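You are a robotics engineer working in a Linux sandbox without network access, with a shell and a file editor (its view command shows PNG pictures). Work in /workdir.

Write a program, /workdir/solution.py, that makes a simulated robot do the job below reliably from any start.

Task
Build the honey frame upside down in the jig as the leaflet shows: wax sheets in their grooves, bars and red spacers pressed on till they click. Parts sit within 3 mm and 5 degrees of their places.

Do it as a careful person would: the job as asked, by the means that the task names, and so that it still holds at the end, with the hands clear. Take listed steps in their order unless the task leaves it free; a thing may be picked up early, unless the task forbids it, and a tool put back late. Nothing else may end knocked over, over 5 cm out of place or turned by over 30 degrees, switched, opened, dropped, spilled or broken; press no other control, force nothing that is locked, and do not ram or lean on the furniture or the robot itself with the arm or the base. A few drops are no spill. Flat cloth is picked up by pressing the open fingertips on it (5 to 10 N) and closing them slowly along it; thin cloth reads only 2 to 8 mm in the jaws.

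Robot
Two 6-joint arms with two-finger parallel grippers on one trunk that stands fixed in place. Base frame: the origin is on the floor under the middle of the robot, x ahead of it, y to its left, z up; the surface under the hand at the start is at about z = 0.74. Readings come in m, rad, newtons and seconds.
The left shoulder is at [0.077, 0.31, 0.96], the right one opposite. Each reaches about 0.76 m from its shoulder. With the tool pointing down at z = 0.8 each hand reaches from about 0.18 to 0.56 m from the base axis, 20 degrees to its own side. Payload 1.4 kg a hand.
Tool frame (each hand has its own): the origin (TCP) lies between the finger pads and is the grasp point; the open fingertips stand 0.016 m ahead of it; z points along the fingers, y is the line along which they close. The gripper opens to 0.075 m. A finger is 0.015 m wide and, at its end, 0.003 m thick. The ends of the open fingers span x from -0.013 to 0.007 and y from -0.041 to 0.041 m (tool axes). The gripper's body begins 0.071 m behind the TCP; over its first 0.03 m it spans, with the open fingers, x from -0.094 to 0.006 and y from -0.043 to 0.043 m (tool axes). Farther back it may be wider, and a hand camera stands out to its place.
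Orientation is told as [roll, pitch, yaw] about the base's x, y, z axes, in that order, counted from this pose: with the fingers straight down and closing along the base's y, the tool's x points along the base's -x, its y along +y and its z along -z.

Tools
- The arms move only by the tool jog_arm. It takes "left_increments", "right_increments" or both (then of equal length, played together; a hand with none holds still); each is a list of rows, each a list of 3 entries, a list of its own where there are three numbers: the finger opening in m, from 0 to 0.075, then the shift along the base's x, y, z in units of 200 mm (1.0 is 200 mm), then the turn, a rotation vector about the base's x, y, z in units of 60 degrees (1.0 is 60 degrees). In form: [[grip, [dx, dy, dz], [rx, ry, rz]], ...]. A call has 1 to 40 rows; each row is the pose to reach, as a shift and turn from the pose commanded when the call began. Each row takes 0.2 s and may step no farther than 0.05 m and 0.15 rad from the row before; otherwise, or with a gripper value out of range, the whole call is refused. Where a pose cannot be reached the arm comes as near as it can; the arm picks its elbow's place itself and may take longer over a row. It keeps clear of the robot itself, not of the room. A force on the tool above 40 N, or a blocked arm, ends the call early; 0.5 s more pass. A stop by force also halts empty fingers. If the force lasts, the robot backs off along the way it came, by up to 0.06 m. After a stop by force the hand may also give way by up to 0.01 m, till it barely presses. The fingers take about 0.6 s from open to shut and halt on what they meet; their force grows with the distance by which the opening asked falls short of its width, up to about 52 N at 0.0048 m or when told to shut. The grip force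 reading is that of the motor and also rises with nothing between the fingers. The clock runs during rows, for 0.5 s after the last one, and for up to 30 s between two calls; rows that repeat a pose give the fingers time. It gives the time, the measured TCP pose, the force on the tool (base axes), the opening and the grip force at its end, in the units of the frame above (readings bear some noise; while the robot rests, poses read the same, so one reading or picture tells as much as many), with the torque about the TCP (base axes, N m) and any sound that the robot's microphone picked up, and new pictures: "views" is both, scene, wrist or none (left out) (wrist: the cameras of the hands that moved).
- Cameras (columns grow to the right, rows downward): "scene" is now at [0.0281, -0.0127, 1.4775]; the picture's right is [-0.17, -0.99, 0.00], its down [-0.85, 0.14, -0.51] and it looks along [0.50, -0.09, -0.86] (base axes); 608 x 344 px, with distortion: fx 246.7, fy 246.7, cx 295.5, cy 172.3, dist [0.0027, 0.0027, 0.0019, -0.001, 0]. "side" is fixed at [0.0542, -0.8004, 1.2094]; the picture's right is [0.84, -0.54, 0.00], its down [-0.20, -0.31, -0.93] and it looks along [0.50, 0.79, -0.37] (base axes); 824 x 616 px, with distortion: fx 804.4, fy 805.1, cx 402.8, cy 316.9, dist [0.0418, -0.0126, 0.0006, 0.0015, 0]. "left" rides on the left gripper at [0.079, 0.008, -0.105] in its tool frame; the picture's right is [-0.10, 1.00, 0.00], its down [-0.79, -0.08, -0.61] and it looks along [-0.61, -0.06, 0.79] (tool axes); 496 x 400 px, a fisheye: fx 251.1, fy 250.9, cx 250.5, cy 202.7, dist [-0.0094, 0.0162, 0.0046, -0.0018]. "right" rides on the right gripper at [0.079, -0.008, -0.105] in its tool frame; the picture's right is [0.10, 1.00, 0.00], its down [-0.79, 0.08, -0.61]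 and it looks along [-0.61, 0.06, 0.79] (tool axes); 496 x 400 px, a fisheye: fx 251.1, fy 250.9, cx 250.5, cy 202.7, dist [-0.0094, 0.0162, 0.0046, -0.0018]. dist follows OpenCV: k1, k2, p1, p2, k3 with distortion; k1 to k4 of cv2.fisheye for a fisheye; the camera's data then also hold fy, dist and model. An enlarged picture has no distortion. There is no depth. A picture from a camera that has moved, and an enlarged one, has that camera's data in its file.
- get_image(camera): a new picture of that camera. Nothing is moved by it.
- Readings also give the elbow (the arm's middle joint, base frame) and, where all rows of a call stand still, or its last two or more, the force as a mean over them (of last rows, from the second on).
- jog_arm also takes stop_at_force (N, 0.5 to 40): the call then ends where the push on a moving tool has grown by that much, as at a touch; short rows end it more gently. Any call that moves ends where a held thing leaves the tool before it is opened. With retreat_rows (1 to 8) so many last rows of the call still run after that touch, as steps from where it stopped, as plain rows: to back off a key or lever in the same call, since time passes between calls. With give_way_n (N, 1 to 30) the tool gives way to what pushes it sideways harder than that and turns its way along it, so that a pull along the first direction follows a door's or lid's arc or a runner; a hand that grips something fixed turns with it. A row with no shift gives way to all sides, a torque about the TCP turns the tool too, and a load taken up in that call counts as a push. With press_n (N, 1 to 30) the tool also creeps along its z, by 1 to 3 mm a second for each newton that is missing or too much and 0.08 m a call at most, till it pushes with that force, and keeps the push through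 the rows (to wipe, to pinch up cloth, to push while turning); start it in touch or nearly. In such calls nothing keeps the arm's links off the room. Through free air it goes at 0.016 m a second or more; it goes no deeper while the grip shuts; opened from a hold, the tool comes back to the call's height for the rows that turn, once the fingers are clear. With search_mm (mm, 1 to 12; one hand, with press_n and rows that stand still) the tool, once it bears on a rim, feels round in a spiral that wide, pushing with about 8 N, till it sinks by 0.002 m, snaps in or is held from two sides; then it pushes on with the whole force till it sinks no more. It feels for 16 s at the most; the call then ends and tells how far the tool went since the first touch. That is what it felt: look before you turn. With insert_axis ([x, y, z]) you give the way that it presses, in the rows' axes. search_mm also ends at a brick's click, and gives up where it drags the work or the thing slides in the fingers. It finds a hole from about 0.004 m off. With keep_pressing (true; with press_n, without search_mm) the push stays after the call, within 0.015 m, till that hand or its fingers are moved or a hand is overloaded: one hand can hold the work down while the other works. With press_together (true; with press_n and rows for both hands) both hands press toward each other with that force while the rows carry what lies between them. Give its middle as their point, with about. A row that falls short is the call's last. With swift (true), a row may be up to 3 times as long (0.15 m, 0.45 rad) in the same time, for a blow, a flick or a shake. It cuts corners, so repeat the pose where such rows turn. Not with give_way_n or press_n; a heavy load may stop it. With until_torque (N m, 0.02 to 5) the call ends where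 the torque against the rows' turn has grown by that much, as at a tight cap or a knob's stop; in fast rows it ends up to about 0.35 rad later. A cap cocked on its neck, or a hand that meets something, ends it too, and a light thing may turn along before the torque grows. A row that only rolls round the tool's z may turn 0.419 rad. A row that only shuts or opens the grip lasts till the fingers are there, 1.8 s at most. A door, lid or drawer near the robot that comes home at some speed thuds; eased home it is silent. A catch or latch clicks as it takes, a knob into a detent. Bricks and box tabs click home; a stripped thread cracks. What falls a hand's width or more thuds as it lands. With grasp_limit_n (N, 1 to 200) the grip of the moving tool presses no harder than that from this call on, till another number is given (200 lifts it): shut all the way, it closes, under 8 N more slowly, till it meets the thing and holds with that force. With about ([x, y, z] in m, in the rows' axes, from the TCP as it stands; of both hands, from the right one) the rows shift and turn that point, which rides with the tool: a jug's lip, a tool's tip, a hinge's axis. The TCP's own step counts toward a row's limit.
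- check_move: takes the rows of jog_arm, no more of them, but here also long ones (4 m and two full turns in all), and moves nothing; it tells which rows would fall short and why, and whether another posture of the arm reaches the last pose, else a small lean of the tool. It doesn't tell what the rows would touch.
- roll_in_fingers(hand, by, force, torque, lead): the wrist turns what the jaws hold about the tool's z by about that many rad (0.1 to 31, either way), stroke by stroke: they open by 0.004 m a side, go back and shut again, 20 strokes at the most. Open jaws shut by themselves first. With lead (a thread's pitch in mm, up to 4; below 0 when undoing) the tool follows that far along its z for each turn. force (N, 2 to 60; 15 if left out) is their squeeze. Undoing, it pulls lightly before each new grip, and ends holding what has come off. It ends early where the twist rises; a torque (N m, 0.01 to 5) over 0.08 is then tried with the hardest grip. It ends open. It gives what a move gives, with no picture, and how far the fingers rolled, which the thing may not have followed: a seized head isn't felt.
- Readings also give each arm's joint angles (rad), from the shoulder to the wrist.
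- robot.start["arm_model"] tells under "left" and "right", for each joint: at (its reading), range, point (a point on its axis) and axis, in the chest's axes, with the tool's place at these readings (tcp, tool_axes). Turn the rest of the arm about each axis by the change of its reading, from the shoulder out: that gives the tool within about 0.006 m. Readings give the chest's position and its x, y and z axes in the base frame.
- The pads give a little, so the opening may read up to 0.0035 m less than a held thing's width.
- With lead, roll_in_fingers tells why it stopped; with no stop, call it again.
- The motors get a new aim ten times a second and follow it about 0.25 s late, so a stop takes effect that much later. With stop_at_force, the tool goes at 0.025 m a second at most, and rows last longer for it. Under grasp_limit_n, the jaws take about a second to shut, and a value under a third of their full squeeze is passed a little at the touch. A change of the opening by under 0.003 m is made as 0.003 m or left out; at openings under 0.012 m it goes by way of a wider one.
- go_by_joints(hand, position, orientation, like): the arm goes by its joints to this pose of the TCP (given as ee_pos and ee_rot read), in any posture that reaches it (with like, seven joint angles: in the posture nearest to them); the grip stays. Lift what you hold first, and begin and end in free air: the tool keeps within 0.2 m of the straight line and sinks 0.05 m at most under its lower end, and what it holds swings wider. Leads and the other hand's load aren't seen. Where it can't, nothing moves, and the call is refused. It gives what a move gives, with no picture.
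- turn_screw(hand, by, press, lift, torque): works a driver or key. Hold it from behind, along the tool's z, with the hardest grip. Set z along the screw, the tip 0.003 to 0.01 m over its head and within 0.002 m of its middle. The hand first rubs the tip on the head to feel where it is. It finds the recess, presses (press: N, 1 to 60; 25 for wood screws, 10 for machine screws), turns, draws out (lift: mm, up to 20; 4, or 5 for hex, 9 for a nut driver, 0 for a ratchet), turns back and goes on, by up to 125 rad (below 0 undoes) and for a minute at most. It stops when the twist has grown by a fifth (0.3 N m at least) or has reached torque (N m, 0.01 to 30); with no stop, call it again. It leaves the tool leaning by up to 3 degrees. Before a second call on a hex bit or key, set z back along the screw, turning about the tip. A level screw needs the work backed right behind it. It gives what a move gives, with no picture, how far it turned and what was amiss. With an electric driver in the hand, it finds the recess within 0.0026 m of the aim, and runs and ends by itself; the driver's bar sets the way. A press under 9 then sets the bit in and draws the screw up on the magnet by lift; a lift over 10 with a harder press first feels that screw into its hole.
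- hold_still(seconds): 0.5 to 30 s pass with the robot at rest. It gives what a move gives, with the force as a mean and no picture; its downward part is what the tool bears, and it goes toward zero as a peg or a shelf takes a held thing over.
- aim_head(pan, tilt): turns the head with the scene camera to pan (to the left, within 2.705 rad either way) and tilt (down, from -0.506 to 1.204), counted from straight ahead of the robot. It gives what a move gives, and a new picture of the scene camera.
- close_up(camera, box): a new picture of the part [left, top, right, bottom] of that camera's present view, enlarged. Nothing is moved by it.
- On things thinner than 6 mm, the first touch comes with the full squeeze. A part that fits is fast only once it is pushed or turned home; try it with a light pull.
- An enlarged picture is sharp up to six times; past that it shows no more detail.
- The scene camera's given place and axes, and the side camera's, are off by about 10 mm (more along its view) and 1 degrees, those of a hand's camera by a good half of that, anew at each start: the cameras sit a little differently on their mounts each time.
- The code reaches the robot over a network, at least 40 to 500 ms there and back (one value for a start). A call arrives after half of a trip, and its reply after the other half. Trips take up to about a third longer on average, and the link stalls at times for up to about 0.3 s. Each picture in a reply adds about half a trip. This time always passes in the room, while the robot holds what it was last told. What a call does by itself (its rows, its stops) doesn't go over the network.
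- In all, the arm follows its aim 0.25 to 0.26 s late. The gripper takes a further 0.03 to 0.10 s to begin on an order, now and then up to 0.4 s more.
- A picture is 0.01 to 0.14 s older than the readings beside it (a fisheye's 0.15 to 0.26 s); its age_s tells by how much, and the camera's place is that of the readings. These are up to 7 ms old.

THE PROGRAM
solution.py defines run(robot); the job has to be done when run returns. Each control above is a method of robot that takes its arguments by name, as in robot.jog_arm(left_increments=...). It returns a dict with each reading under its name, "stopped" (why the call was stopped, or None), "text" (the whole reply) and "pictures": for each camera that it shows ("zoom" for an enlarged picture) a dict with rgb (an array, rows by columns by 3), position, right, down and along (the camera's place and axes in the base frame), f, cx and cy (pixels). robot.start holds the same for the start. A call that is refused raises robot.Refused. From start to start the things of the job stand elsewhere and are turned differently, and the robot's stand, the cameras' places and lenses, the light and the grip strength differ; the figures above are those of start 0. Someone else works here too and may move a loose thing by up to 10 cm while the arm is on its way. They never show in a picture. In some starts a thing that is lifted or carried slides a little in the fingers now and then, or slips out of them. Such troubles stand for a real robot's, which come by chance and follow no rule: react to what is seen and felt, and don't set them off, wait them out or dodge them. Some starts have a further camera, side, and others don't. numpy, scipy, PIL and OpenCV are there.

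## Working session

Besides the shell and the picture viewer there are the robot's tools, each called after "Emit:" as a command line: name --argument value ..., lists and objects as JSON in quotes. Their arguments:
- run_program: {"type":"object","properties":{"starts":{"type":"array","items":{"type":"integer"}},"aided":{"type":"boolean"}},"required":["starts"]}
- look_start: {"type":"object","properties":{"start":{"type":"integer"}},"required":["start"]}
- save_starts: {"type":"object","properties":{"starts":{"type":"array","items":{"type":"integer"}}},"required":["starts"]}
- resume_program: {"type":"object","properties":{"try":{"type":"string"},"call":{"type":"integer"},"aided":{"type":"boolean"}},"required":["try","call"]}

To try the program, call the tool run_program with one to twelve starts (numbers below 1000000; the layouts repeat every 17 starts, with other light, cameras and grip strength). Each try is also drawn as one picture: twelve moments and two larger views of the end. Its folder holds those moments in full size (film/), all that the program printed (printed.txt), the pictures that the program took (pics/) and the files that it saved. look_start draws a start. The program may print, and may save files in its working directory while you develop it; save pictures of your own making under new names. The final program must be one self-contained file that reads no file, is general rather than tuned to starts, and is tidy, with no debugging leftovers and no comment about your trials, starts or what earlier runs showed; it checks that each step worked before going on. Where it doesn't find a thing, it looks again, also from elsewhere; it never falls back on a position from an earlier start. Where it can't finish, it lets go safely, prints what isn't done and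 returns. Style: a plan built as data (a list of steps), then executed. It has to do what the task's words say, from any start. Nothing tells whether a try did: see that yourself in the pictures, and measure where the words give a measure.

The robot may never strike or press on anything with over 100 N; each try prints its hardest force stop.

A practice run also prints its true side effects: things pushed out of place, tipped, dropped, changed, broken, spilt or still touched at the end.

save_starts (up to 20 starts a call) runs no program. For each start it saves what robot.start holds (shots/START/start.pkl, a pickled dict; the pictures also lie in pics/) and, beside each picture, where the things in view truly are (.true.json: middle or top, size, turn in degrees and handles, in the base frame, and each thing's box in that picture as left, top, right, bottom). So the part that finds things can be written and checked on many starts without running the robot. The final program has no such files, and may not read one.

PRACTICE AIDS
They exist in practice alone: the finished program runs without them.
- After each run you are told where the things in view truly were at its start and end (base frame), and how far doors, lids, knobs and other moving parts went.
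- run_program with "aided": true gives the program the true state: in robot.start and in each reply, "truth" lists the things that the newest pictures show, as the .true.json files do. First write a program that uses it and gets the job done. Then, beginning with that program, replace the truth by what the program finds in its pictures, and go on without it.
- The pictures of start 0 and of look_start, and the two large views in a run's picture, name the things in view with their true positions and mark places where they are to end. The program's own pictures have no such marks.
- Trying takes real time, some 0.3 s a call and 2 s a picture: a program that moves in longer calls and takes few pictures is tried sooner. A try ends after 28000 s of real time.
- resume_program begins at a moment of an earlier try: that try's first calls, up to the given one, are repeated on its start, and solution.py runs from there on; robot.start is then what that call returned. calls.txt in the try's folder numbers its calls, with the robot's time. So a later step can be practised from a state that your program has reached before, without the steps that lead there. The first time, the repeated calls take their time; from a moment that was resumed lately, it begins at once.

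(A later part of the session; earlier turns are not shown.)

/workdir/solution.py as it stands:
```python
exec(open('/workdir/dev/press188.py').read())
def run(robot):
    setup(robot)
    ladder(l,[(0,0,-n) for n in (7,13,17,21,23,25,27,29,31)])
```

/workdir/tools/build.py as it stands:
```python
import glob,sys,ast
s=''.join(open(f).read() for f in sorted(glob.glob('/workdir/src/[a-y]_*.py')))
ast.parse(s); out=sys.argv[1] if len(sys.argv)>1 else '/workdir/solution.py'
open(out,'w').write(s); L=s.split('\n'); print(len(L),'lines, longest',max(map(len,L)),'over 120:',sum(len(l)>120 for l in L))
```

```bash
cd /workdir; cp solution.py /tmp/exp_driver.py; cp /tmp/final_041.py solution.py; python3 tools/build.py /tmp/chk.py; cmp /tmp/chk.py solution.py && echo same; wc -l src/*.py; cat src/d_kin.py
```

```text
2252 lines, longest 120 over 120: 0
same
    70 src/a_head.py
   213 src/b_shapes.py
   303 src/c_vision.py
    67 src/d_kin.py
    82 src/e_room.py
   281 src/f_arm.py
    65 src/g_find.py
   400 src/h_cell.py
   291 src/i_hold.py
   263 src/j_work.py
   216 src/k_plan.py
  2251 total


# ---------------------------------------------------------------- the arms' geometry

DOWN = np.diag([-1.0, 1.0, -1.0])
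UPPER_ARM, FOREARM, WRIST_LINK, WRIST_TO_TCP = 0.264, vec(0.245, 0, 0.06), 0.074, vec(0.044, 0, 0.166)
LIMITS = np.array([(-2.5, 2.5), (-1.53, 2.05), (-1.53, 1.48), (-3.1, -0.04), (-1.53, 1.53), (-2.05, 2.05)])
STIFFNESS = vec(80, 80, 80, 11, 11, 11)    # N m / rad
LEAD = 0.115                               # the farthest that the tool may aim ahead of where it is
STRAIGHT = -np.arctan2(FOREARM[0], FOREARM[2])


def chain(side, q):
    """The tool's pose at joint angles q, with a point on each joint's axis and that axis."""
    hub = vec(0.06, 0.3 * side, 0.96)
    R1 = turn(Z * q[0])
    R2, R3, R4 = (R1 @ turn(Y * angle) for angle in np.cumsum(q[1:4]))
    R5 = R4 @ turn(X * q[4])
    R = R5 @ turn(Z * q[5]) @ DOWN
    shoulder = hub + R1[:, 0] * 0.02
    elbow = shoulder + R2[:, 2] * UPPER_ARM
    knuckle = elbow + R3 @ FOREARM
    wrist = knuckle - R4[:, 2] * WRIST_LINK
    return (pose(wrist + R @ WRIST_TO_TCP, R), np.array([hub, shoulder, elbow, knuckle, wrist, wrist]),
            np.array([Z, R1[:, 1], R1[:, 1], R1[:, 1], R4[:, 0], R5[:, 2]]))


def link_poses(side, q):
    """The poses of the upper arm, the forearm and the wrist."""
    _, shoulder, elbow, _, wrist, _ = chain(side, q)[1]
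    return [pose(p, turn(Z * q[0]) @ turn(Y * angle)) for p, angle in zip((shoulder, elbow, wrist), np.cumsum(q[1:4]))]


def jacobian(side, q, point=None):
    T, points, axes = chain(side, q)
    return np.c_[np.cross(axes, (T[:3, 3] if point is None else point) - points), axes].T


def softness(side, q, point):
    """How far (m) the tool has to aim beyond a point for each newton with which it is to push down there."""
    J = jacobian(side, q, point)[:3]
    return np.linalg.norm(jacobian(side, q)[:3] @ (J[2] / STIFFNESS))


def joints_for(side, T):
    """Joint angles for tool poses; out of reach the arm is straight."""
    R = T[..., :3, :3]
    x, y, z = np.moveaxis(T[..., :3, 3] - R @ WRIST_TO_TCP - vec(0.06, 0.3 * side, 0.96), -1, 0)
    swing = np.arctan2(y, x)
    R, c, s = R @ DOWN, np.cos(swing)[..., None], np.sin(swing)[..., None]
    radial, lateral = c * R[..., 0, :] + s * R[..., 1, :], c * R[..., 1, :] - s * R[..., 0, :]
    pitch = np.arctan2(radial[..., 2], R[..., 2, 2])
    out = np.hypot(x, y) - 0.02 + WRIST_LINK * np.sin(pitch)
    up = z + WRIST_LINK * np.cos(pitch)
    fore = np.linalg.norm(FOREARM)
    cosine = (out ** 2 + up ** 2 - UPPER_ARM ** 2 - fore ** 2) / (2 * UPPER_ARM * fore)
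    bend = np.arccos(np.clip(cosine, -1, 1))
    lift = np.arctan2(out, up) - np.arctan2(fore * np.sin(bend), UPPER_ARM + fore * np.cos(bend))
    elbow = STRAIGHT + bend
    return np.stack([swing, lift, elbow, pitch - lift - elbow, np.arcsin(np.clip(-lateral[..., 2], -1, 1)),
                     np.arctan2(lateral[..., 0], lateral[..., 1])], -1)


def slack(q):
    """How far (rad) the tightest joint stays from its end; 0.05 m of reach to spare counts like 0.2 rad."""
    bend = q[..., 2] - STRAIGHT
    return np.min([np.minimum(q - LIMITS[:, 0], LIMITS[:, 1] - q).min(-1), 2.012 - 2 * np.cos(bend / 2), bend - 0.1], 0)
```

```bash
cd /workdir; cat src/f_arm.py src/e_room.py
```

```text
# ---------------------------------------------------------------- cameras and arms

class Trouble(Exception):
    """Something did not go as planned."""


class Blocked(Trouble):
    """A move was ended early."""


def heard(reply, *sounds):
    """How often these sounds were heard in a call."""
    return sum(line.count(sound) for line in reply["text"].splitlines() if line.startswith("heard") for sound in sounds)


class Sighted:
    """A camera whose true pose follows from errors that are learnt from its pictures."""

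    def __init__(self, robot, name, sizes):
        self.robot, self.name = robot, name
        self.errors, self.cover = np.zeros(len(sizes)), np.diag(sizes ** 2)
        self.whole = View(robot.start["pictures"][name])
        self.lens = np.eye(4)

    def mount(self, errors):
        raise NotImplementedError

    def carried(self):
        return []

    def eye(self):
        return self.mount(self.errors) @ self.lens

    def close_up(self, spot, span):
        """An enlarged picture of all within span of spot, or None if spot is out of view."""
        self.whole.T = self.eye()
        (uv,), (inside,) = self.whole.project(spot)
        if not inside:
            return None
        half = np.clip(span / np.linalg.norm(spot - self.whole.T[:3, 3]) * self.whole.f[0], 30, 170)
        uv = np.clip(uv, half, self.whole.size - half)
        return self.enlarged(np.r_[uv - half, uv + half])

    def enlarged(self, frame):
        reply = self.robot.close_up(camera=self.name, box=[round(float(v), 1) for v in frame])
        return View(reply["pictures"]["zoom"], self.eye())

    def slopes(self):
        T = self.mount(self.errors)
        return np.array([gap(T, self.mount(self.errors + e)) for e in np.eye(len(self.errors)) * 1e-5]).T * 1e5

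    def freedom(self, views, mm=0.3):
        """How the camera may be off, if it has strayed by some mm since it was last fitted."""
        B, cover = self.slopes(), self.cover.copy()
        cover[-6:, -6:] += np.diag(doubt(mm, 0.14 * mm) ** 2)
        freedom = Freedom(views + self.carried(), self.mount(self.errors)[:3, 3], np.linalg.cholesky(B @ cover @ B.T))
        freedom.cover = cover
        return freedom

    def learn(self, freedom):
        """Takes over the pose that a fit has found."""
        B, before = self.slopes(), freedom.basis @ freedom.basis.T
        gain = freedom.cover @ B.T @ np.linalg.inv(before)
        found = freedom.motion @ self.mount(self.errors)
        for _ in range(3):
            self.errors = self.errors + gain @ gap(self.mount(self.errors), found)
        self.cover = freedom.cover - 0.97 * gain @ (before - freedom.spread) @ gain.T


class Head(Sighted):
    def __init__(self, robot):
        super().__init__(robot, "scene", doubt(11, 1.1))

    def aim(self, pan, tilt):
        reply = self.robot.aim_head(pan=pan, tilt=tilt)
        self.whole = View(reply["pictures"]["scene"])
        return reply

    def mount(self, errors):
        return self.whole.told @ screw(errors, np.zeros(3))


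ARM_ERRORS = np.r_[vec(1, 1, 1, 3.2, 2.2, 3.5) * DEG,         # of the joints' zeros
                   doubt((16, 12, 2), (0.2, 0.2, 1.2)),       # of the shoulder's place beside the jig
                   doubt(1, 0.4),                             # of the gripper on the wrist
                   doubt(1.5, 0.25)]                          # of the present posture alone
FRICTION = vec(3.5, 14, 6, 4, 6.5, 6) * 1e-3
TREMOR = vec(11, 26, 17, 16, 16, 16) * 1e-3
WIDE_OPEN = 0.075
PAD = 0.01    # how far ahead of the tool's origin a part is gripped


class Arm(Sighted):
    """One arm. Joint angles are meant as the motors read them, poses as they truly are."""

    def __init__(self, robot, name, side):
        super().__init__(robot, name, ARM_ERRORS)
        self.side = side
        self.fingers = {k: Body("finger", FINGERS[k]) for k in BOTH}
        self.palm = Body("palm", PALM)
        self.links = [Body("link", pieces) for pieces in LINKS]
        self.held, self.clasp, self.clicks, self.leaning = None, 0.0, 0, False
        self.grip = self.first_grip = None    # the held part's pose in the tool's frame, now and as it was taken up
        self.q = self.aim = joints_for(side, self.told(robot.start))
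        self.strain = np.zeros(6)             # how far the aim leads the joints in order to push
        self.sag = np.zeros(6)                # and how far to make up for their weight
        self.lens = inverse(self.told(robot.start)) @ self.whole.told
        self.read(robot.start)
        self.opening = min(self.width, WIDE_OPEN)

    def told(self, reply):
        turned = Rotation.from_euler("xyz", reply[self.name + "_ee_rot"]).as_matrix()
        return pose(reply[self.name + "_ee_pos"], turned @ DOWN)

    def read(self, reply):
        q = joints_for(self.side, self.told(reply))
        kept = np.r_[np.ones(18), np.full(6, np.exp(-np.linalg.norm(q - self.q) / 0.8))]
        self.errors = self.errors * kept
        self.cover = self.cover * np.outer(kept, kept) + np.diag((1 - kept ** 2) * ARM_ERRORS ** 2)
        self.reply, self.q, self.width = reply, q, reply[self.name + "_gripper_width"]
        self.clicks += heard(reply, "snap", "click") - heard(reply, "pop")
        self.arrange()

    def tool(self, q, errors=None):
        errors = self.errors if errors is None else errors
        shoulder, wrist = self.ends(errors)
        return shoulder @ chain(self.side, q + errors[:6])[0] @ wrist

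    def ends(self, errors):
        return screw(errors[6:12], vec(0.06, 0.3 * self.side, 0.96)), screw(errors[12:18] + errors[18:], np.zeros(3))

    def joints(self, T):
        shoulder, wrist = self.ends(self.errors)
        return joints_for(self.side, inverse(shoulder) @ T @ inverse(wrist)) - self.errors[:6]

    def slack(self, T):
        """How far the joints stay from their ends at tool poses, both as they read and as they truly are."""
        return np.minimum(slack(self.joints(T)), slack(joints_for(self.side, T)))

    def placed_links(self, q):
        return self.ends(self.errors)[0] @ link_poses(self.side, q + self.errors[:6])

    def mount(self, errors):
        return self.tool(self.q, errors)

    def carried(self):
        return [*self.fingers.values(), self.palm] + [self.held] * (self.held is not None)

    def learn(self, freedom):
        super().learn(freedom)
        if self.held:
            self.grip = inverse(self.tool(self.q)) @ self.held.T
        self.arrange()

    def arrange(self):
        """Puts the models of the hand, the links and what is held where the arm now is."""
        self.T = self.palm.T = self.tool(self.q)
        for k, finger in self.fingers.items():
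            finger.T = self.T @ pose(Y * k * self.width / 2)
        for link, T in zip(self.links, self.placed_links(self.q)):
            link.T = T
        if self.held:
            self.held.T = self.T @ self.grip

    def clearance(self, room, q, opening=None, laden=False, enough=0.04, grace=0.0):
        """How far the arm stays from the room and from its own shoulder; if laden, with what it holds."""
        T, links = self.tool(q), link_balls(self.placed_links(q))
        hand = hand_balls(T, max(self.width, self.opening) if opening is None else opening, grace)
        least = min(room.clearance(hand, enough), room.clearance(links[4:], enough), apart(hand, links[:5]))
        if laden and self.held:
            load = self.held.balls(T @ self.grip)
            least = min(least, room.clearance(load, enough), apart(load, links))
        return least

    def bulk(self, q):
        return np.vstack([hand_balls(self.tool(q), self.width), link_balls(self.placed_links(q))])

    def holding(self):
        return self.opening == 0 and self.width > max(0.5 * MM, self.clasp - 6 * MM)

    def purchase(self):
        """How deep the fingertips reach into the outline of what they hold."""
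        points, (low, high) = apply(inverse(self.grip), FINGER_POINTS * (1, 0, 1)), self.held.bounds
        return np.minimum(points - low, high - points)[:, np.abs(self.grip[1, :3]) < 0.7].min(1).max()

    def miss(self, T, height=0.3):
        """How far the hand, or the foot of what it holds, is from where it would be at pose T; height counts less."""
        points = apply(self.grip, self.held.feet) if self.held else np.zeros((1, 3))
        return np.linalg.norm((apply(self.T, points) - apply(T, points)) * (1, 1, height), axis=1).max()

    def send(self, aims, **options):
        """Plays joint aims, one a row."""
        aims = list(np.clip(aims, *LIMITS.T))
        while aims:
            start, aim, rows, last = chain(self.side, self.aim)[0], self.aim, [], np.zeros(6)
            while aims and len(rows) < 40 and np.linalg.norm(last[3:]) < 2:
                step = gap(start, chain(self.side, aims[0])[0])
                if np.linalg.norm((step - last)[:3]) > 0.048 or np.linalg.norm((step - last)[3:]) > 0.145:
                    aims.insert(0, (aim + aims[0]) / 2)
                    continue
                rows.append([float(self.opening), (step[:3] / 0.2).tolist(), (step[3:] / (60 * DEG)).tolist()])
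                aim, last = aims.pop(0), step
            reply = self.robot.jog_arm(**{self.name + "_increments": rows}, **options)
            self.aim = aim
            self.read(reply)
            if reply["stopped"] or "out of reach" in reply["text"]:
                self.aim_here()
                raise Blocked(f"the {self.name} arm was stopped: {reply['stopped'] or 'out of reach'}")
            leant, self.leaning = self.leaning, "leant on" in reply["text"]
            if self.leaning and not leant:
                raise Blocked(f"the {self.name} arm has met something")

    def aim_here(self):
        """Has the motors aim at where the arm is, so that their aim is known."""
        self.aim, self.strain, self.sag = self.q, np.zeros(6), np.zeros(6)
        position, angles, like = (list(self.reply[self.name + key]) for key in ("_ee_pos", "_ee_rot", "_joint angles"))
        with contextlib.suppress(self.robot.Refused):
            self.read(self.robot.go_by_joints(hand=self.name, position=position, orientation=angles, like=like))

    def set_opening(self, opening, **options):
        self.opening = opening
        self.send([self.aim] * 3, **options)

    def travel(self, postures):
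        """Goes through free air by way of the postures, and halts for a moment in each."""
        aims, start, self.strain, self.sag = [], self.aim, np.zeros(6), 0.6 * self.sag
        for end in postures:
            count = int(np.linalg.norm((end - start) * (1.6, 1.6, 1.3, 1, 1, 1)) / (0.07 if self.held else 0.1)) + 2
            lead = self.sag + FRICTION * np.tanh((end - start) / 0.03)
            shares = 0.5 - 0.5 * np.cos(np.pi * np.minimum(np.arange(1, count + 2) / count, 1))
            aims += [start + (end - start) * share + lead for share in shares]
            start = end
        self.send(aims)

    @staticmethod
    def swing(T):
        """How far the joints swing in a tremor at pose T; just above the table they make up for each other."""
        return TREMOR * (1, 1, -1, -1, 1, 1) if min(T[2, 3] - TABLE_Z, camera_height(T)) < 0.026 else TREMOR

    def steady(self, T, tolerance=1.2 * MM, tries=3, height=0.3):
        """Comes to rest at a near pose; a fading tremor frees the joints from their friction."""
        q, self.strain = self.joints(T), np.zeros(6)
        for _ in range(tries):
            self.send([q + self.sag + self.swing(T) * (-1) ** k * max(1 - k / 14, 0) for k in range(15)])
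            self.sag = np.clip(self.sag + 0.6 * (q - self.q), -TREMOR, TREMOR)
            if self.miss(T, height) < tolerance:
                break
        if self.miss(T, height) > tolerance + 2.5 * MM:
            self.aim_here()

    def withdraw(self, shift):
        """Moves straight off by at least that shift; where the arm falls short, it aims farther."""
        goal = aim = shifted(self.T, shift)
        for _ in range(3):
            self.slide(aim, 0.025, tremor=0.6, linger=3, anyhow=True)
            aim = shifted(aim, (goal - self.T)[:3, 3])
            if (goal - self.T)[:3, 3] @ unit(shift) < 5 * MM or self.slack(aim) < 0:
                break

    def might(self, q, point):
        """The hardest that the arm can push down at a point in posture q."""
        return LEAD / softness(self.side, q + self.errors[:6], point)

    def slide(self, T, speed=0.02, tremor=0.0, force=(0, 0, 0), point=None, linger=2, anyhow=False):
        """Goes in a straight line and adds a force at point, which the soft joints make by aiming beyond it."""
        way = gap(self.T, T)
        count = int(max(np.linalg.norm(way[:3]), 0.15 * np.linalg.norm(way[3:])) / (0.2 * speed)) + 2
        poses = np.array([between(self.T, T, k / count) for k in range(count + 1)])
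        path, slacks = self.joints(poses), self.slack(poses)
        if slacks.min() < min(slacks[0], 0) - 0.03 and not anyhow:
            raise Trouble(f"the {self.name} arm cannot go straight there")
        torques = jacobian(self.side, path[-1] + self.errors[:6], point)[:3].T @ force
        before, self.strain = self.strain, torques / STIFFNESS
        linger += int(np.abs(self.strain - before).max() / 0.03)
        drag = FRICTION * np.tanh(np.diff(path, axis=0) * count / 0.008) * (1 - 0.5 * min(tremor, 1))
        aims = np.pad(path[1:] + drag + self.sag, ((0, linger), (0, 0)), mode="edge")
        left = np.arange(len(aims))[::-1, None]
        aims += self.strain + (before - self.strain) * np.maximum(left - 2, 0) / max(len(aims) - 2, 1)
        self.send(aims + tremor * self.swing(T) * (-1) ** left * np.minimum(left / 3, 1))


# ---------------------------------------------------------------- keeping clear

def finger_points():
    """Points on the faces of the finger on the tool's +y side."""
    points = []
    for z in (16, 11, 5, -2, -11, -20, -29, -38, -47, -55, -62):
        back, front, inner, outer = (np.interp(-z, -FINGER_SECTIONS[:, 0], column) for column in FINGER_SECTIONS.T[1:])
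        points += [(x, y, z) for x in np.linspace(back, front, int((front - back) / 10) + 2) for y in (inner, outer)]
    return np.array(points) * MM


FINGER_POINTS = finger_points()
CAMERA_BALLS = np.array([(x, y, z, 11) for x, z in ((89.4, -107.2), (97.8, -118.4), (86.6, -126.8), (78.2, -115.6))
                         for y in (-16, 0, 16)]) * MM
HAND_BALLS = np.vstack([CAMERA_BALLS, MM * np.array(
    [(x, y, -80, 17) for x in (-80, -62, -44, -26, -8) for y in (-32, -11, 11, 32)]
    + [(-44, 0, z, 39) for z in (-115, -140, -165)] + [(x, 0, -120, 10) for x in (0, 12, 24, 36, 48, 60)])])


def placed(T, balls):
    """Balls are rows of x, y, z and radius."""
    return np.c_[apply(T, balls[:, :3]), balls[:, 3]]


def camera_height(T):
    """How high the housing of the hand's camera is above the table."""
    balls = placed(T, CAMERA_BALLS)
    return (balls[:, 2] - balls[:, 3]).min() - TABLE_Z


def hand_balls(T, opening, grace=0.0):
    """The hand as balls; grace lifts the fingers, which may be close to what is under them."""
    finger = FINGER_POINTS + Y * opening / 2
    fingers = apply(T, np.vstack([finger, finger * (1, -1, 1)])) + Z * grace
    return np.vstack([np.c_[fingers, np.zeros(len(fingers))], placed(T, HAND_BALLS)])


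LINK_BALLS = [np.array(balls) * MM for balls in (
    [(0, 0, z, r) for z, r in ((0, 60), (66, 55), (132, 55), (198, 55), (264, 65))],
    [(25, 0, 50, 60), (70, 0, 60, 50), (115, 0, 60, 46), (160, 0, 60, 45), (205, 0, 60, 44), (245, 0, 60, 42)],
    [(0, 0, 0, 42), (0, 0, 37, 40), (60, 0, 0, 38), (79, 0, 0, 38), (55, 0, 22, 36), (79, 0, 20, 36)])]


def link_balls(poses):
    """The links as balls; the first five are the upper arm."""
    return np.vstack([placed(T, balls) for T, balls in zip(poses, LINK_BALLS)])


def apart(a, b):
    return (cdist(a[:, :3], b[:, :3]) - a[:, 3:] - b[:, 3]).min()


class Room:
    """Boxes and balls to keep clear of, above the table."""

    def __init__(self, bodies, balls=None):
        boxes = [(body.T, low, high) for body in bodies for low, high in body.boxes]
        self.axes = np.array([T[:3, :3] for T, _, _ in boxes])
        self.middles = np.array([apply(T, (low + high) / 2) for T, low, high in boxes])
        self.halves = np.array([(high - low) / 2 for _, low, high in boxes])
        self.balls = balls

    def distances(self, points, which=slice(None)):
        out = np.abs((points[None] - self.middles[which, None]) @ self.axes[which]) - self.halves[which, None]
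        return np.sqrt((np.maximum(out, 0) ** 2).sum(2)) + np.minimum(out.max(2), 0)

    def clearance(self, balls, enough=0.04, floor=TABLE_Z):
        """The least distance of the balls from anything, up to enough."""
        points, radii = balls[:, :3], balls[:, 3]
        least = min(enough, (points[:, 2] - radii).min() - floor)
        middle = (points.min(0) + points.max(0)) / 2
        reach = (np.linalg.norm(points - middle, axis=1) + radii).max() + enough
        near = np.flatnonzero(self.distances(middle[None])[:, 0] < reach)
        if len(near):
            least = min(least, (self.distances(points, near) - radii).min())
        if self.balls is not None:
            near = self.balls[np.linalg.norm(self.balls[:, :3] - middle, axis=1) - self.balls[:, 3] < reach]
            if len(near):
                least = min(least, apart(balls, near))
        return least
```

```bash
cd /workdir; cat src/i_hold.py
```

```text
# ---------------------------------------------------------------- choosing how to hold a part

@dataclass(eq=False)
class Berth:
    """A pose in which a part lies or is to lie, and how high it has to be lifted to be free there."""
    T: np.ndarray
    entry: float
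    final: bool = False
    aloft: bool = False          # it goes from one hand to the other here
    taker: np.ndarray = None     # the room which that other hand needs


@dataclass(eq=False)
class Hold:
    arm: Arm
    tool: np.ndarray     # the tool's pose in the part's frame
    width: float         # 0 if the shut fingers only push on it
    cost: float


def gape(width):
    """How far the fingers are open as they go for a hold of that width."""
    return width + 0.022 if width else 0.0


DETOUR = 1.1    # the price of changing the hold on the way
REGRIP = 1.2    # the price of having to take hold anew to press a part home
AWKWARD = 2.0   # the price above which a spacer is rather dragged nearer first
REPEAT = 0.5    # the price of going for a part in a way that has been tried before


class Holds:
    """Many ways to hold a part that lies at T, as tool poses in its frame, with a width and a price for each.

    The pads may meet it askew; once lifted it lies flat against them, and the tool has the settled pose.
    """

    def __init__(self, part, T, skewed=True):
        up, options = T[2, :3], []
        skews = [(0, 0)] + skewed * {RED: [(twist, 0) for twist in both_ways(10, 20)], SIDE: [], WAX: []}.get(
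            part.kind, [(0, skew) for skew in both_ways(6, 11, 15, 18, 21, 24, 27)])
        angles = np.array([(*skew, lean) for skew in skews for lean in range(-95, 96, 5)]) * DEG
        for (point, axis, width), sign in itertools.product(part.kind.holds, BOTH):
            if abs(axis @ up) > 0.72:
                continue
            close = sign * axis
            down = unit(close * (close @ up) - up)
            tools, settled = np.tile(pose(vec(*point) * MM), (2, len(angles), 1, 1))
            square = np.c_[np.cross(close, down), close, down]
            for poses, turns in ((tools, angles), (settled, angles * Z)):
                poses[:, :3, :3] = square @ Rotation.from_euler("ZXY", turns).as_matrix()
            tips = np.array([(x, y * (width / 2 + 2), 16 - PAD / MM, 1000) for x in (-4.1, 7) for y in BOTH]) * MM
            rise = np.maximum(TABLE_Z + 1.5 * MM - ((T @ tools)[:, 2] @ tips.T).min(1), 0)[:, None] * up
            tools[:, :3, 3] += rise
            settled[:, :3, 3] += rise
            options.append((tools @ pose(-Z * PAD), settled @ pose(-Z * PAD), np.full(len(angles), width * MM),
                            1.5 * np.abs(angles[:, :2]).sum(1) + 12 * angles[:, 1] ** 4 + 0.1 * angles[:, 2] ** 2))
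        self.tools, self.settled, self.widths, self.prices = map(np.concatenate, zip(*options))
        self.pads = (self.tools @ (0, 0, PAD, 1))[:, :3]

    def reach(self, arm, source, berth):
        """For each hold, the price of reaching it at the source and at the berth."""
        return (tightness(arm, source.T @ self.tools, source),
                np.min([tightness(arm, berth.T @ twin @ self.settled, berth) for twin in TWINS], axis=0))


class Pokes:
    """Many ways to set the shut fingertips on a spot of a part's upper side, in the form of Holds."""

    def __init__(self, part, spot, lean=35):
        tools = aimed(spot, range(0, 360, 20), range(5, lean + 1, 10), range(0, 360, 20), 0.0) @ place(-1.5, 0, -16)
        tools[:, 2, 3] += np.abs(tools[:, 2, :2]) @ vec(5.5, 2.8) * MM
        self.tools = self.settled = inverse(part.T) @ tools
        self.widths, self.prices = np.zeros(len(tools)), 1 + tools[:, 2, 2]


def holds_between(part, source, berth):
    if source.aloft:
        holds = Holds(part, berth.T, skewed=False)
        holds.prices += 4 * (part.bounds[1][2] - holds.pads[:, 2])
    else:
        holds = Holds(part, source.T)
    holds.prices += 2 * np.linalg.norm(np.cross(holds.pads - part.centre, source.T[2, :3]), axis=1)
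    return holds


def tightness(arm, T, berth):
    """The price of tool poses for being near the joints' ends, in a berth and above it; fine work needs more room."""
    least = np.minimum(arm.slack(T), arm.slack(shifted(T, Z * (berth.entry + 0.012))))
    lack = np.maximum((0.27 if berth.final or berth.aloft else 0.17) - least, 0)
    return np.where(least < 0.03, np.inf, 16 * lack ** 2 + 6 * np.maximum(lack - 0.11, 0))


def nearness(free):
    return np.inf if free < 4 * MM else 60 * max(0.009 - free, 0)


def crowding(arm, room, T, opening, load):
    """The price of a tool pose for being near things, for a low camera, and for bringing the links near the load."""
    q = arm.joints(T)
    free = min(arm.clearance(room, q, opening, enough=0.02, grace=8 * MM),
               apart(load, link_balls(arm.placed_links(q))) - 0.02)
    return nearness(free) + 100 * max(0.02 - camera_height(T), 0)


def weakness(arm, T, point, newtons):
    """The price of pushing down at a point with the tool at T, which the soft wrist joints may not manage."""
    effort = newtons / arm.might(arm.joints(T), point)
    return 0.35 * effort + 5 * max(effort - 0.85, 0)


def letting_go(arm, room, part, tool, width, berth):
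    """The price of the best way to bring a part so held into a berth, and the pose in which it is then let go."""
    best = np.inf, None
    for twin in TWINS:
        end = berth.T @ twin
        price = tightness(arm, end @ tool, berth)
        if berth.final and part.kind.presses and price < best[0]:
            price += min(weakness(arm, end @ tool, apply(end @ tool, Z * PAD), part.kind.newtons), REGRIP)
        if berth.taker is not None and price < best[0]:
            price += nearness(apart(hand_balls(end @ tool, width + 0.014), berth.taker) - 0.012)
        for short in np.arange(0, 0.071 if part.kind is WAX and berth.final else 0.001, 0.01):
            if price + 8 * short < best[0]:
                T = shifted(end, Z * short)
                cost = price + 8 * short + crowding(arm, room, T @ tool, width + 0.012, part.balls(T))
                best = min(best, (cost, T), key=lambda option: option[0])
    return best


def cheapest(cell, arms, part, T, holds, bounds, sequel, limit=np.inf):
    """The hold on a part at T that costs least with what follows.

    bounds(arm) gives the cost of reaching each hold, and one that its sequel cannot beat.
    """
    itself, best = Room([Body("part", part.pieces)]), None
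    loose = Room([TRUNK] + [other for other in cell.parts if other is not part and other.lies_loose()])
    for arm in arms:
        room, (first, least) = cell.room(arm, without=[part], alone=True), bounds(arm)
        first = first + holds.prices
        for k in np.argsort(first + least)[:800]:
            tool, width = holds.tools[k], holds.widths[k]
            if first[k] + least[k] >= limit:
                break
            if itself.clearance(placed(tool, HAND_BALLS), floor=-np.inf) < 0.012:
                continue
            repeats = sum(taker is arm and np.linalg.norm(gap(U, T @ tool) * (1, 1, 1, 0.05, 0.05, 0.05)) < 0.018
                          for taker, U in part.tried)
            cost = first[k] + crowding(arm, room, T @ tool, gape(width), part.balls(T)) + REPEAT * repeats
            cost += 40 * (0.014 - loose.clearance(hand_balls(T @ tool, gape(width)), 0.014, floor=-np.inf))
            cost += sequel(arm, holds.settled[k], width) if cost + least[k] < limit else np.inf
            if cost < limit:
                best, limit = Hold(arm, tool, width, cost), cost
    return best


def hold_to_carry(cell, arms, part, source, berth, limit=np.inf):
    """The best hold by which one of the arms takes the part from the source (None: its hand) to the berth, or None."""
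    rooms = {arm: cell.room(arm, without=[part], alone=True) for arm in arms}
    for room in rooms.values():
        room.balls = None

    def sequel(arm, tool, width):
        return letting_go(arm, rooms[arm], part, tool, width, berth)[0]

    if source is None:
        arm = cell.holder(part)
        cost = sequel(arm, inverse(arm.grip), arm.width) if arm in arms else np.inf
        return Hold(arm, inverse(arm.grip), arm.width, cost) if cost < limit else None
    holds = holds_between(part, source, berth)
    return cheapest(cell, arms, part, source.T, holds, lambda arm: holds.reach(arm, source, berth), sequel, limit)


def hold_to_press(cell, part, point, poke):
    """The best way to push a point of the part down, holding it or with shut fingers, or None."""
    holds = Pokes(part, apply(part.T, point)) if poke else Holds(part, part.T, skewed=False)
    seat = Berth(part.T, 0.01, final=True)
    if not poke:
        holds.prices += 12 * np.linalg.norm((holds.pads - point)[:, :2], axis=1)

    def bounds(arm):
        return tightness(arm, part.T @ holds.tools, seat), np.zeros(len(holds.tools))

    def sequel(arm, tool, _):
        return 2 * weakness(arm, part.T @ tool, apply(part.T @ tool, Z * PAD), part.kind.newtons)

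    return cheapest(cell, cell.arms, part, part.T, holds, bounds, sequel)


def room_around(cell, part):
    return Room([TRUNK, cell.bench] + [other for other in cell.parts if other is not part])


def hold_to_drag(cell, part):
    """The best way to set the shut fingertips on a part, or None, and the shift that then takes it into the open."""
    room, middle, lying = room_around(cell, part), part.middle(), Berth(part.T, 0.01)

    def merit(shift):
        free = [room.clearance(part.balls(shifted(part.T, shift * share)), floor=-np.inf) for share in (0.3, 0.6, 1)]
        return 3 * min(free) + free[-1] - 0.2 * np.linalg.norm((middle + shift - 0.42 * X) * (1, 0.3, 0))

    shift = max((turn(Z * angle * DEG) @ X * 0.04 for angle in range(0, 360, 30)), key=merit)
    holds = Pokes(part, middle + Z * (np.abs(part.T[2, :3]) @ part.size) / 2, lean=55)
    end, rooms = shifted(part.T, shift), {arm: cell.room(arm, without=[part], alone=True) for arm in cell.arms}

    def bounds(arm):
        return tightness(arm, part.T @ holds.tools, lying), tightness(arm, end @ holds.tools, lying)

    def sequel(arm, tool, width):
        return tightness(arm, end @ tool, lying) + crowding(arm, rooms[arm], end @ tool, width, part.balls(end))

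    return cheapest(cell, cell.arms, part, part.T, holds, bounds, sequel), shift


def where_it_lies(cell, part):
    room = room_around(cell, part)
    for rise in np.arange(0.008, 0.141, 0.004):
        if room.clearance(part.balls(shifted(part.T, Z * rise))) > 3 * MM:
            break
    return Berth(part.T, rise)


def stops_for(cell, part):
    """Berths on the free table before the jig, and in the air above it; a tumbled part may be turned anyhow."""
    spots = [apply(cell.bench.T, (x, y, 0)) for x in (-0.09, -0.13) for y in np.arange(-0.3, 0.31, 0.06)]
    if part.tumbled():
        lying = [(DICE.choice(spots), turn(Z * DICE.uniform(-np.pi, np.pi)) @ DICE.choice(part.kind.attitudes()))
                 for _ in range(150 * (part.kind is not WAX))]
        aloft = [(DICE.uniform((0.32, -0.08, 0.87), (0.36 + part.radius / 2, 0.08, 1.0)), R)
                 for R in Rotation.from_quat(DICE.normal(size=(150 * (part.kind is not RED), 4))).as_matrix()]
    else:
        yaws = {RED: range(0, 180, 30), TOP: (0,), BOTTOM: (0,)}.get(part.kind, ())
        lying = itertools.product(spots, [cell.bench.T[:3, :3] @ turn(Z * yaw * DEG) for yaw in yaws])
        middles = [vec(0.34, y, z) for y in (-0.07, 0, 0.07) for z in (0.87, 0.93)] * (part.kind in (SIDE, WAX))
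        aloft = itertools.product(middles, [turn(Z * yaw * DEG) @ turn(lean * 30 * DEG)
                                            for yaw in range(0, 180, 45) for lean in (0 * X, *both_ways(X, Y))])
    room, stops = room_around(cell, part), []
    for spot, R in lying:
        T = pose(spot + Z * (np.abs(R[2]) @ part.size) / 2 - R @ part.centre, R)
        if room.clearance(part.balls(T), floor=-np.inf) > 0.035 and cell.table.bare(apply(T, part.rim)):
            stops.append(Berth(T, 0.004))
    for middle, R in aloft:
        T = pose(middle - R @ part.centre, R)
        if room.clearance(part.balls(T)) > 0.03:
            stops.append(Berth(T, 0.0, aloft=True))
    return stops


def least_costs(cell, part, source, berth):
    """For each arm, a cost that no hold from source to berth can beat."""
    if source is None:
        return np.array([0 if arm.held is part else np.inf for arm in cell.arms])
    holds = holds_between(part, source, berth)
    return np.array([(holds.prices + sum(holds.reach(arm, source, berth))).min() for arm in cell.arms])


def next_leg(cell, part, source, seat):
    """Where to take the part next on its way to its seat, and by which hold; it changes hands between if that helps."""
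    hold = hold_to_carry(cell, cell.arms, part, source, seat)
    best, limit, relays = (seat, hold), hold.cost - DETOUR if hold else 6.0, []
    for stop in stops_for(cell, part) if limit > 0 else ():
        first, onward = least_costs(cell, part, source, stop), least_costs(cell, part, stop, seat)
        relays += [(first[i] + onward[j], first[i], stop, cell.arms[i], cell.arms[j])
                   for i, j in itertools.product((0, 1), (0, 1)) if i != j or not stop.aloft]
    for rank, (least, least_first, stop, giver, taker) in enumerate(sorted(relays, key=lambda option: option[0])):
        if least + (0.02 * rank if best[1] else 0) >= limit:
            break
        onward = hold_to_carry(cell, [taker], part, stop, seat, limit - least_first)
        if onward and stop.aloft:
            stop = Berth(stop.T, 0.0, aloft=True, taker=hand_balls(stop.T @ onward.tool, gape(onward.width)))
        first = onward and hold_to_carry(cell, [giver], part, source, stop, limit - onward.cost)
        if first:
            best, limit = (stop, first), first.cost + onward.cost - 0.15
    return best if best[1] else refuge(cell, part, source)


def refuge(cell, part, source=None):
    """Where a part can best be left, and by which hold, or None for both.

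    That is the free table; what is in the hand may also go back where it was taken, or be let go a little too high.
    """
    berths, best = [stop for stop in stops_for(cell, part) if not stop.aloft], (None, None)
    berths += [part.source] * bool(part.source and not source)
    for rise in (0,) if source else (0, 0.008, 0.016):
        for berth in [Berth(shifted(berth.T, Z * rise), berth.entry) for berth in berths]:
            hold = hold_to_carry(cell, cell.arms, part, source, berth, best[1].cost - 0.05 if best[1] else np.inf)
            best = (berth, hold) if hold else best
        if best[1]:
            break
    return best
```

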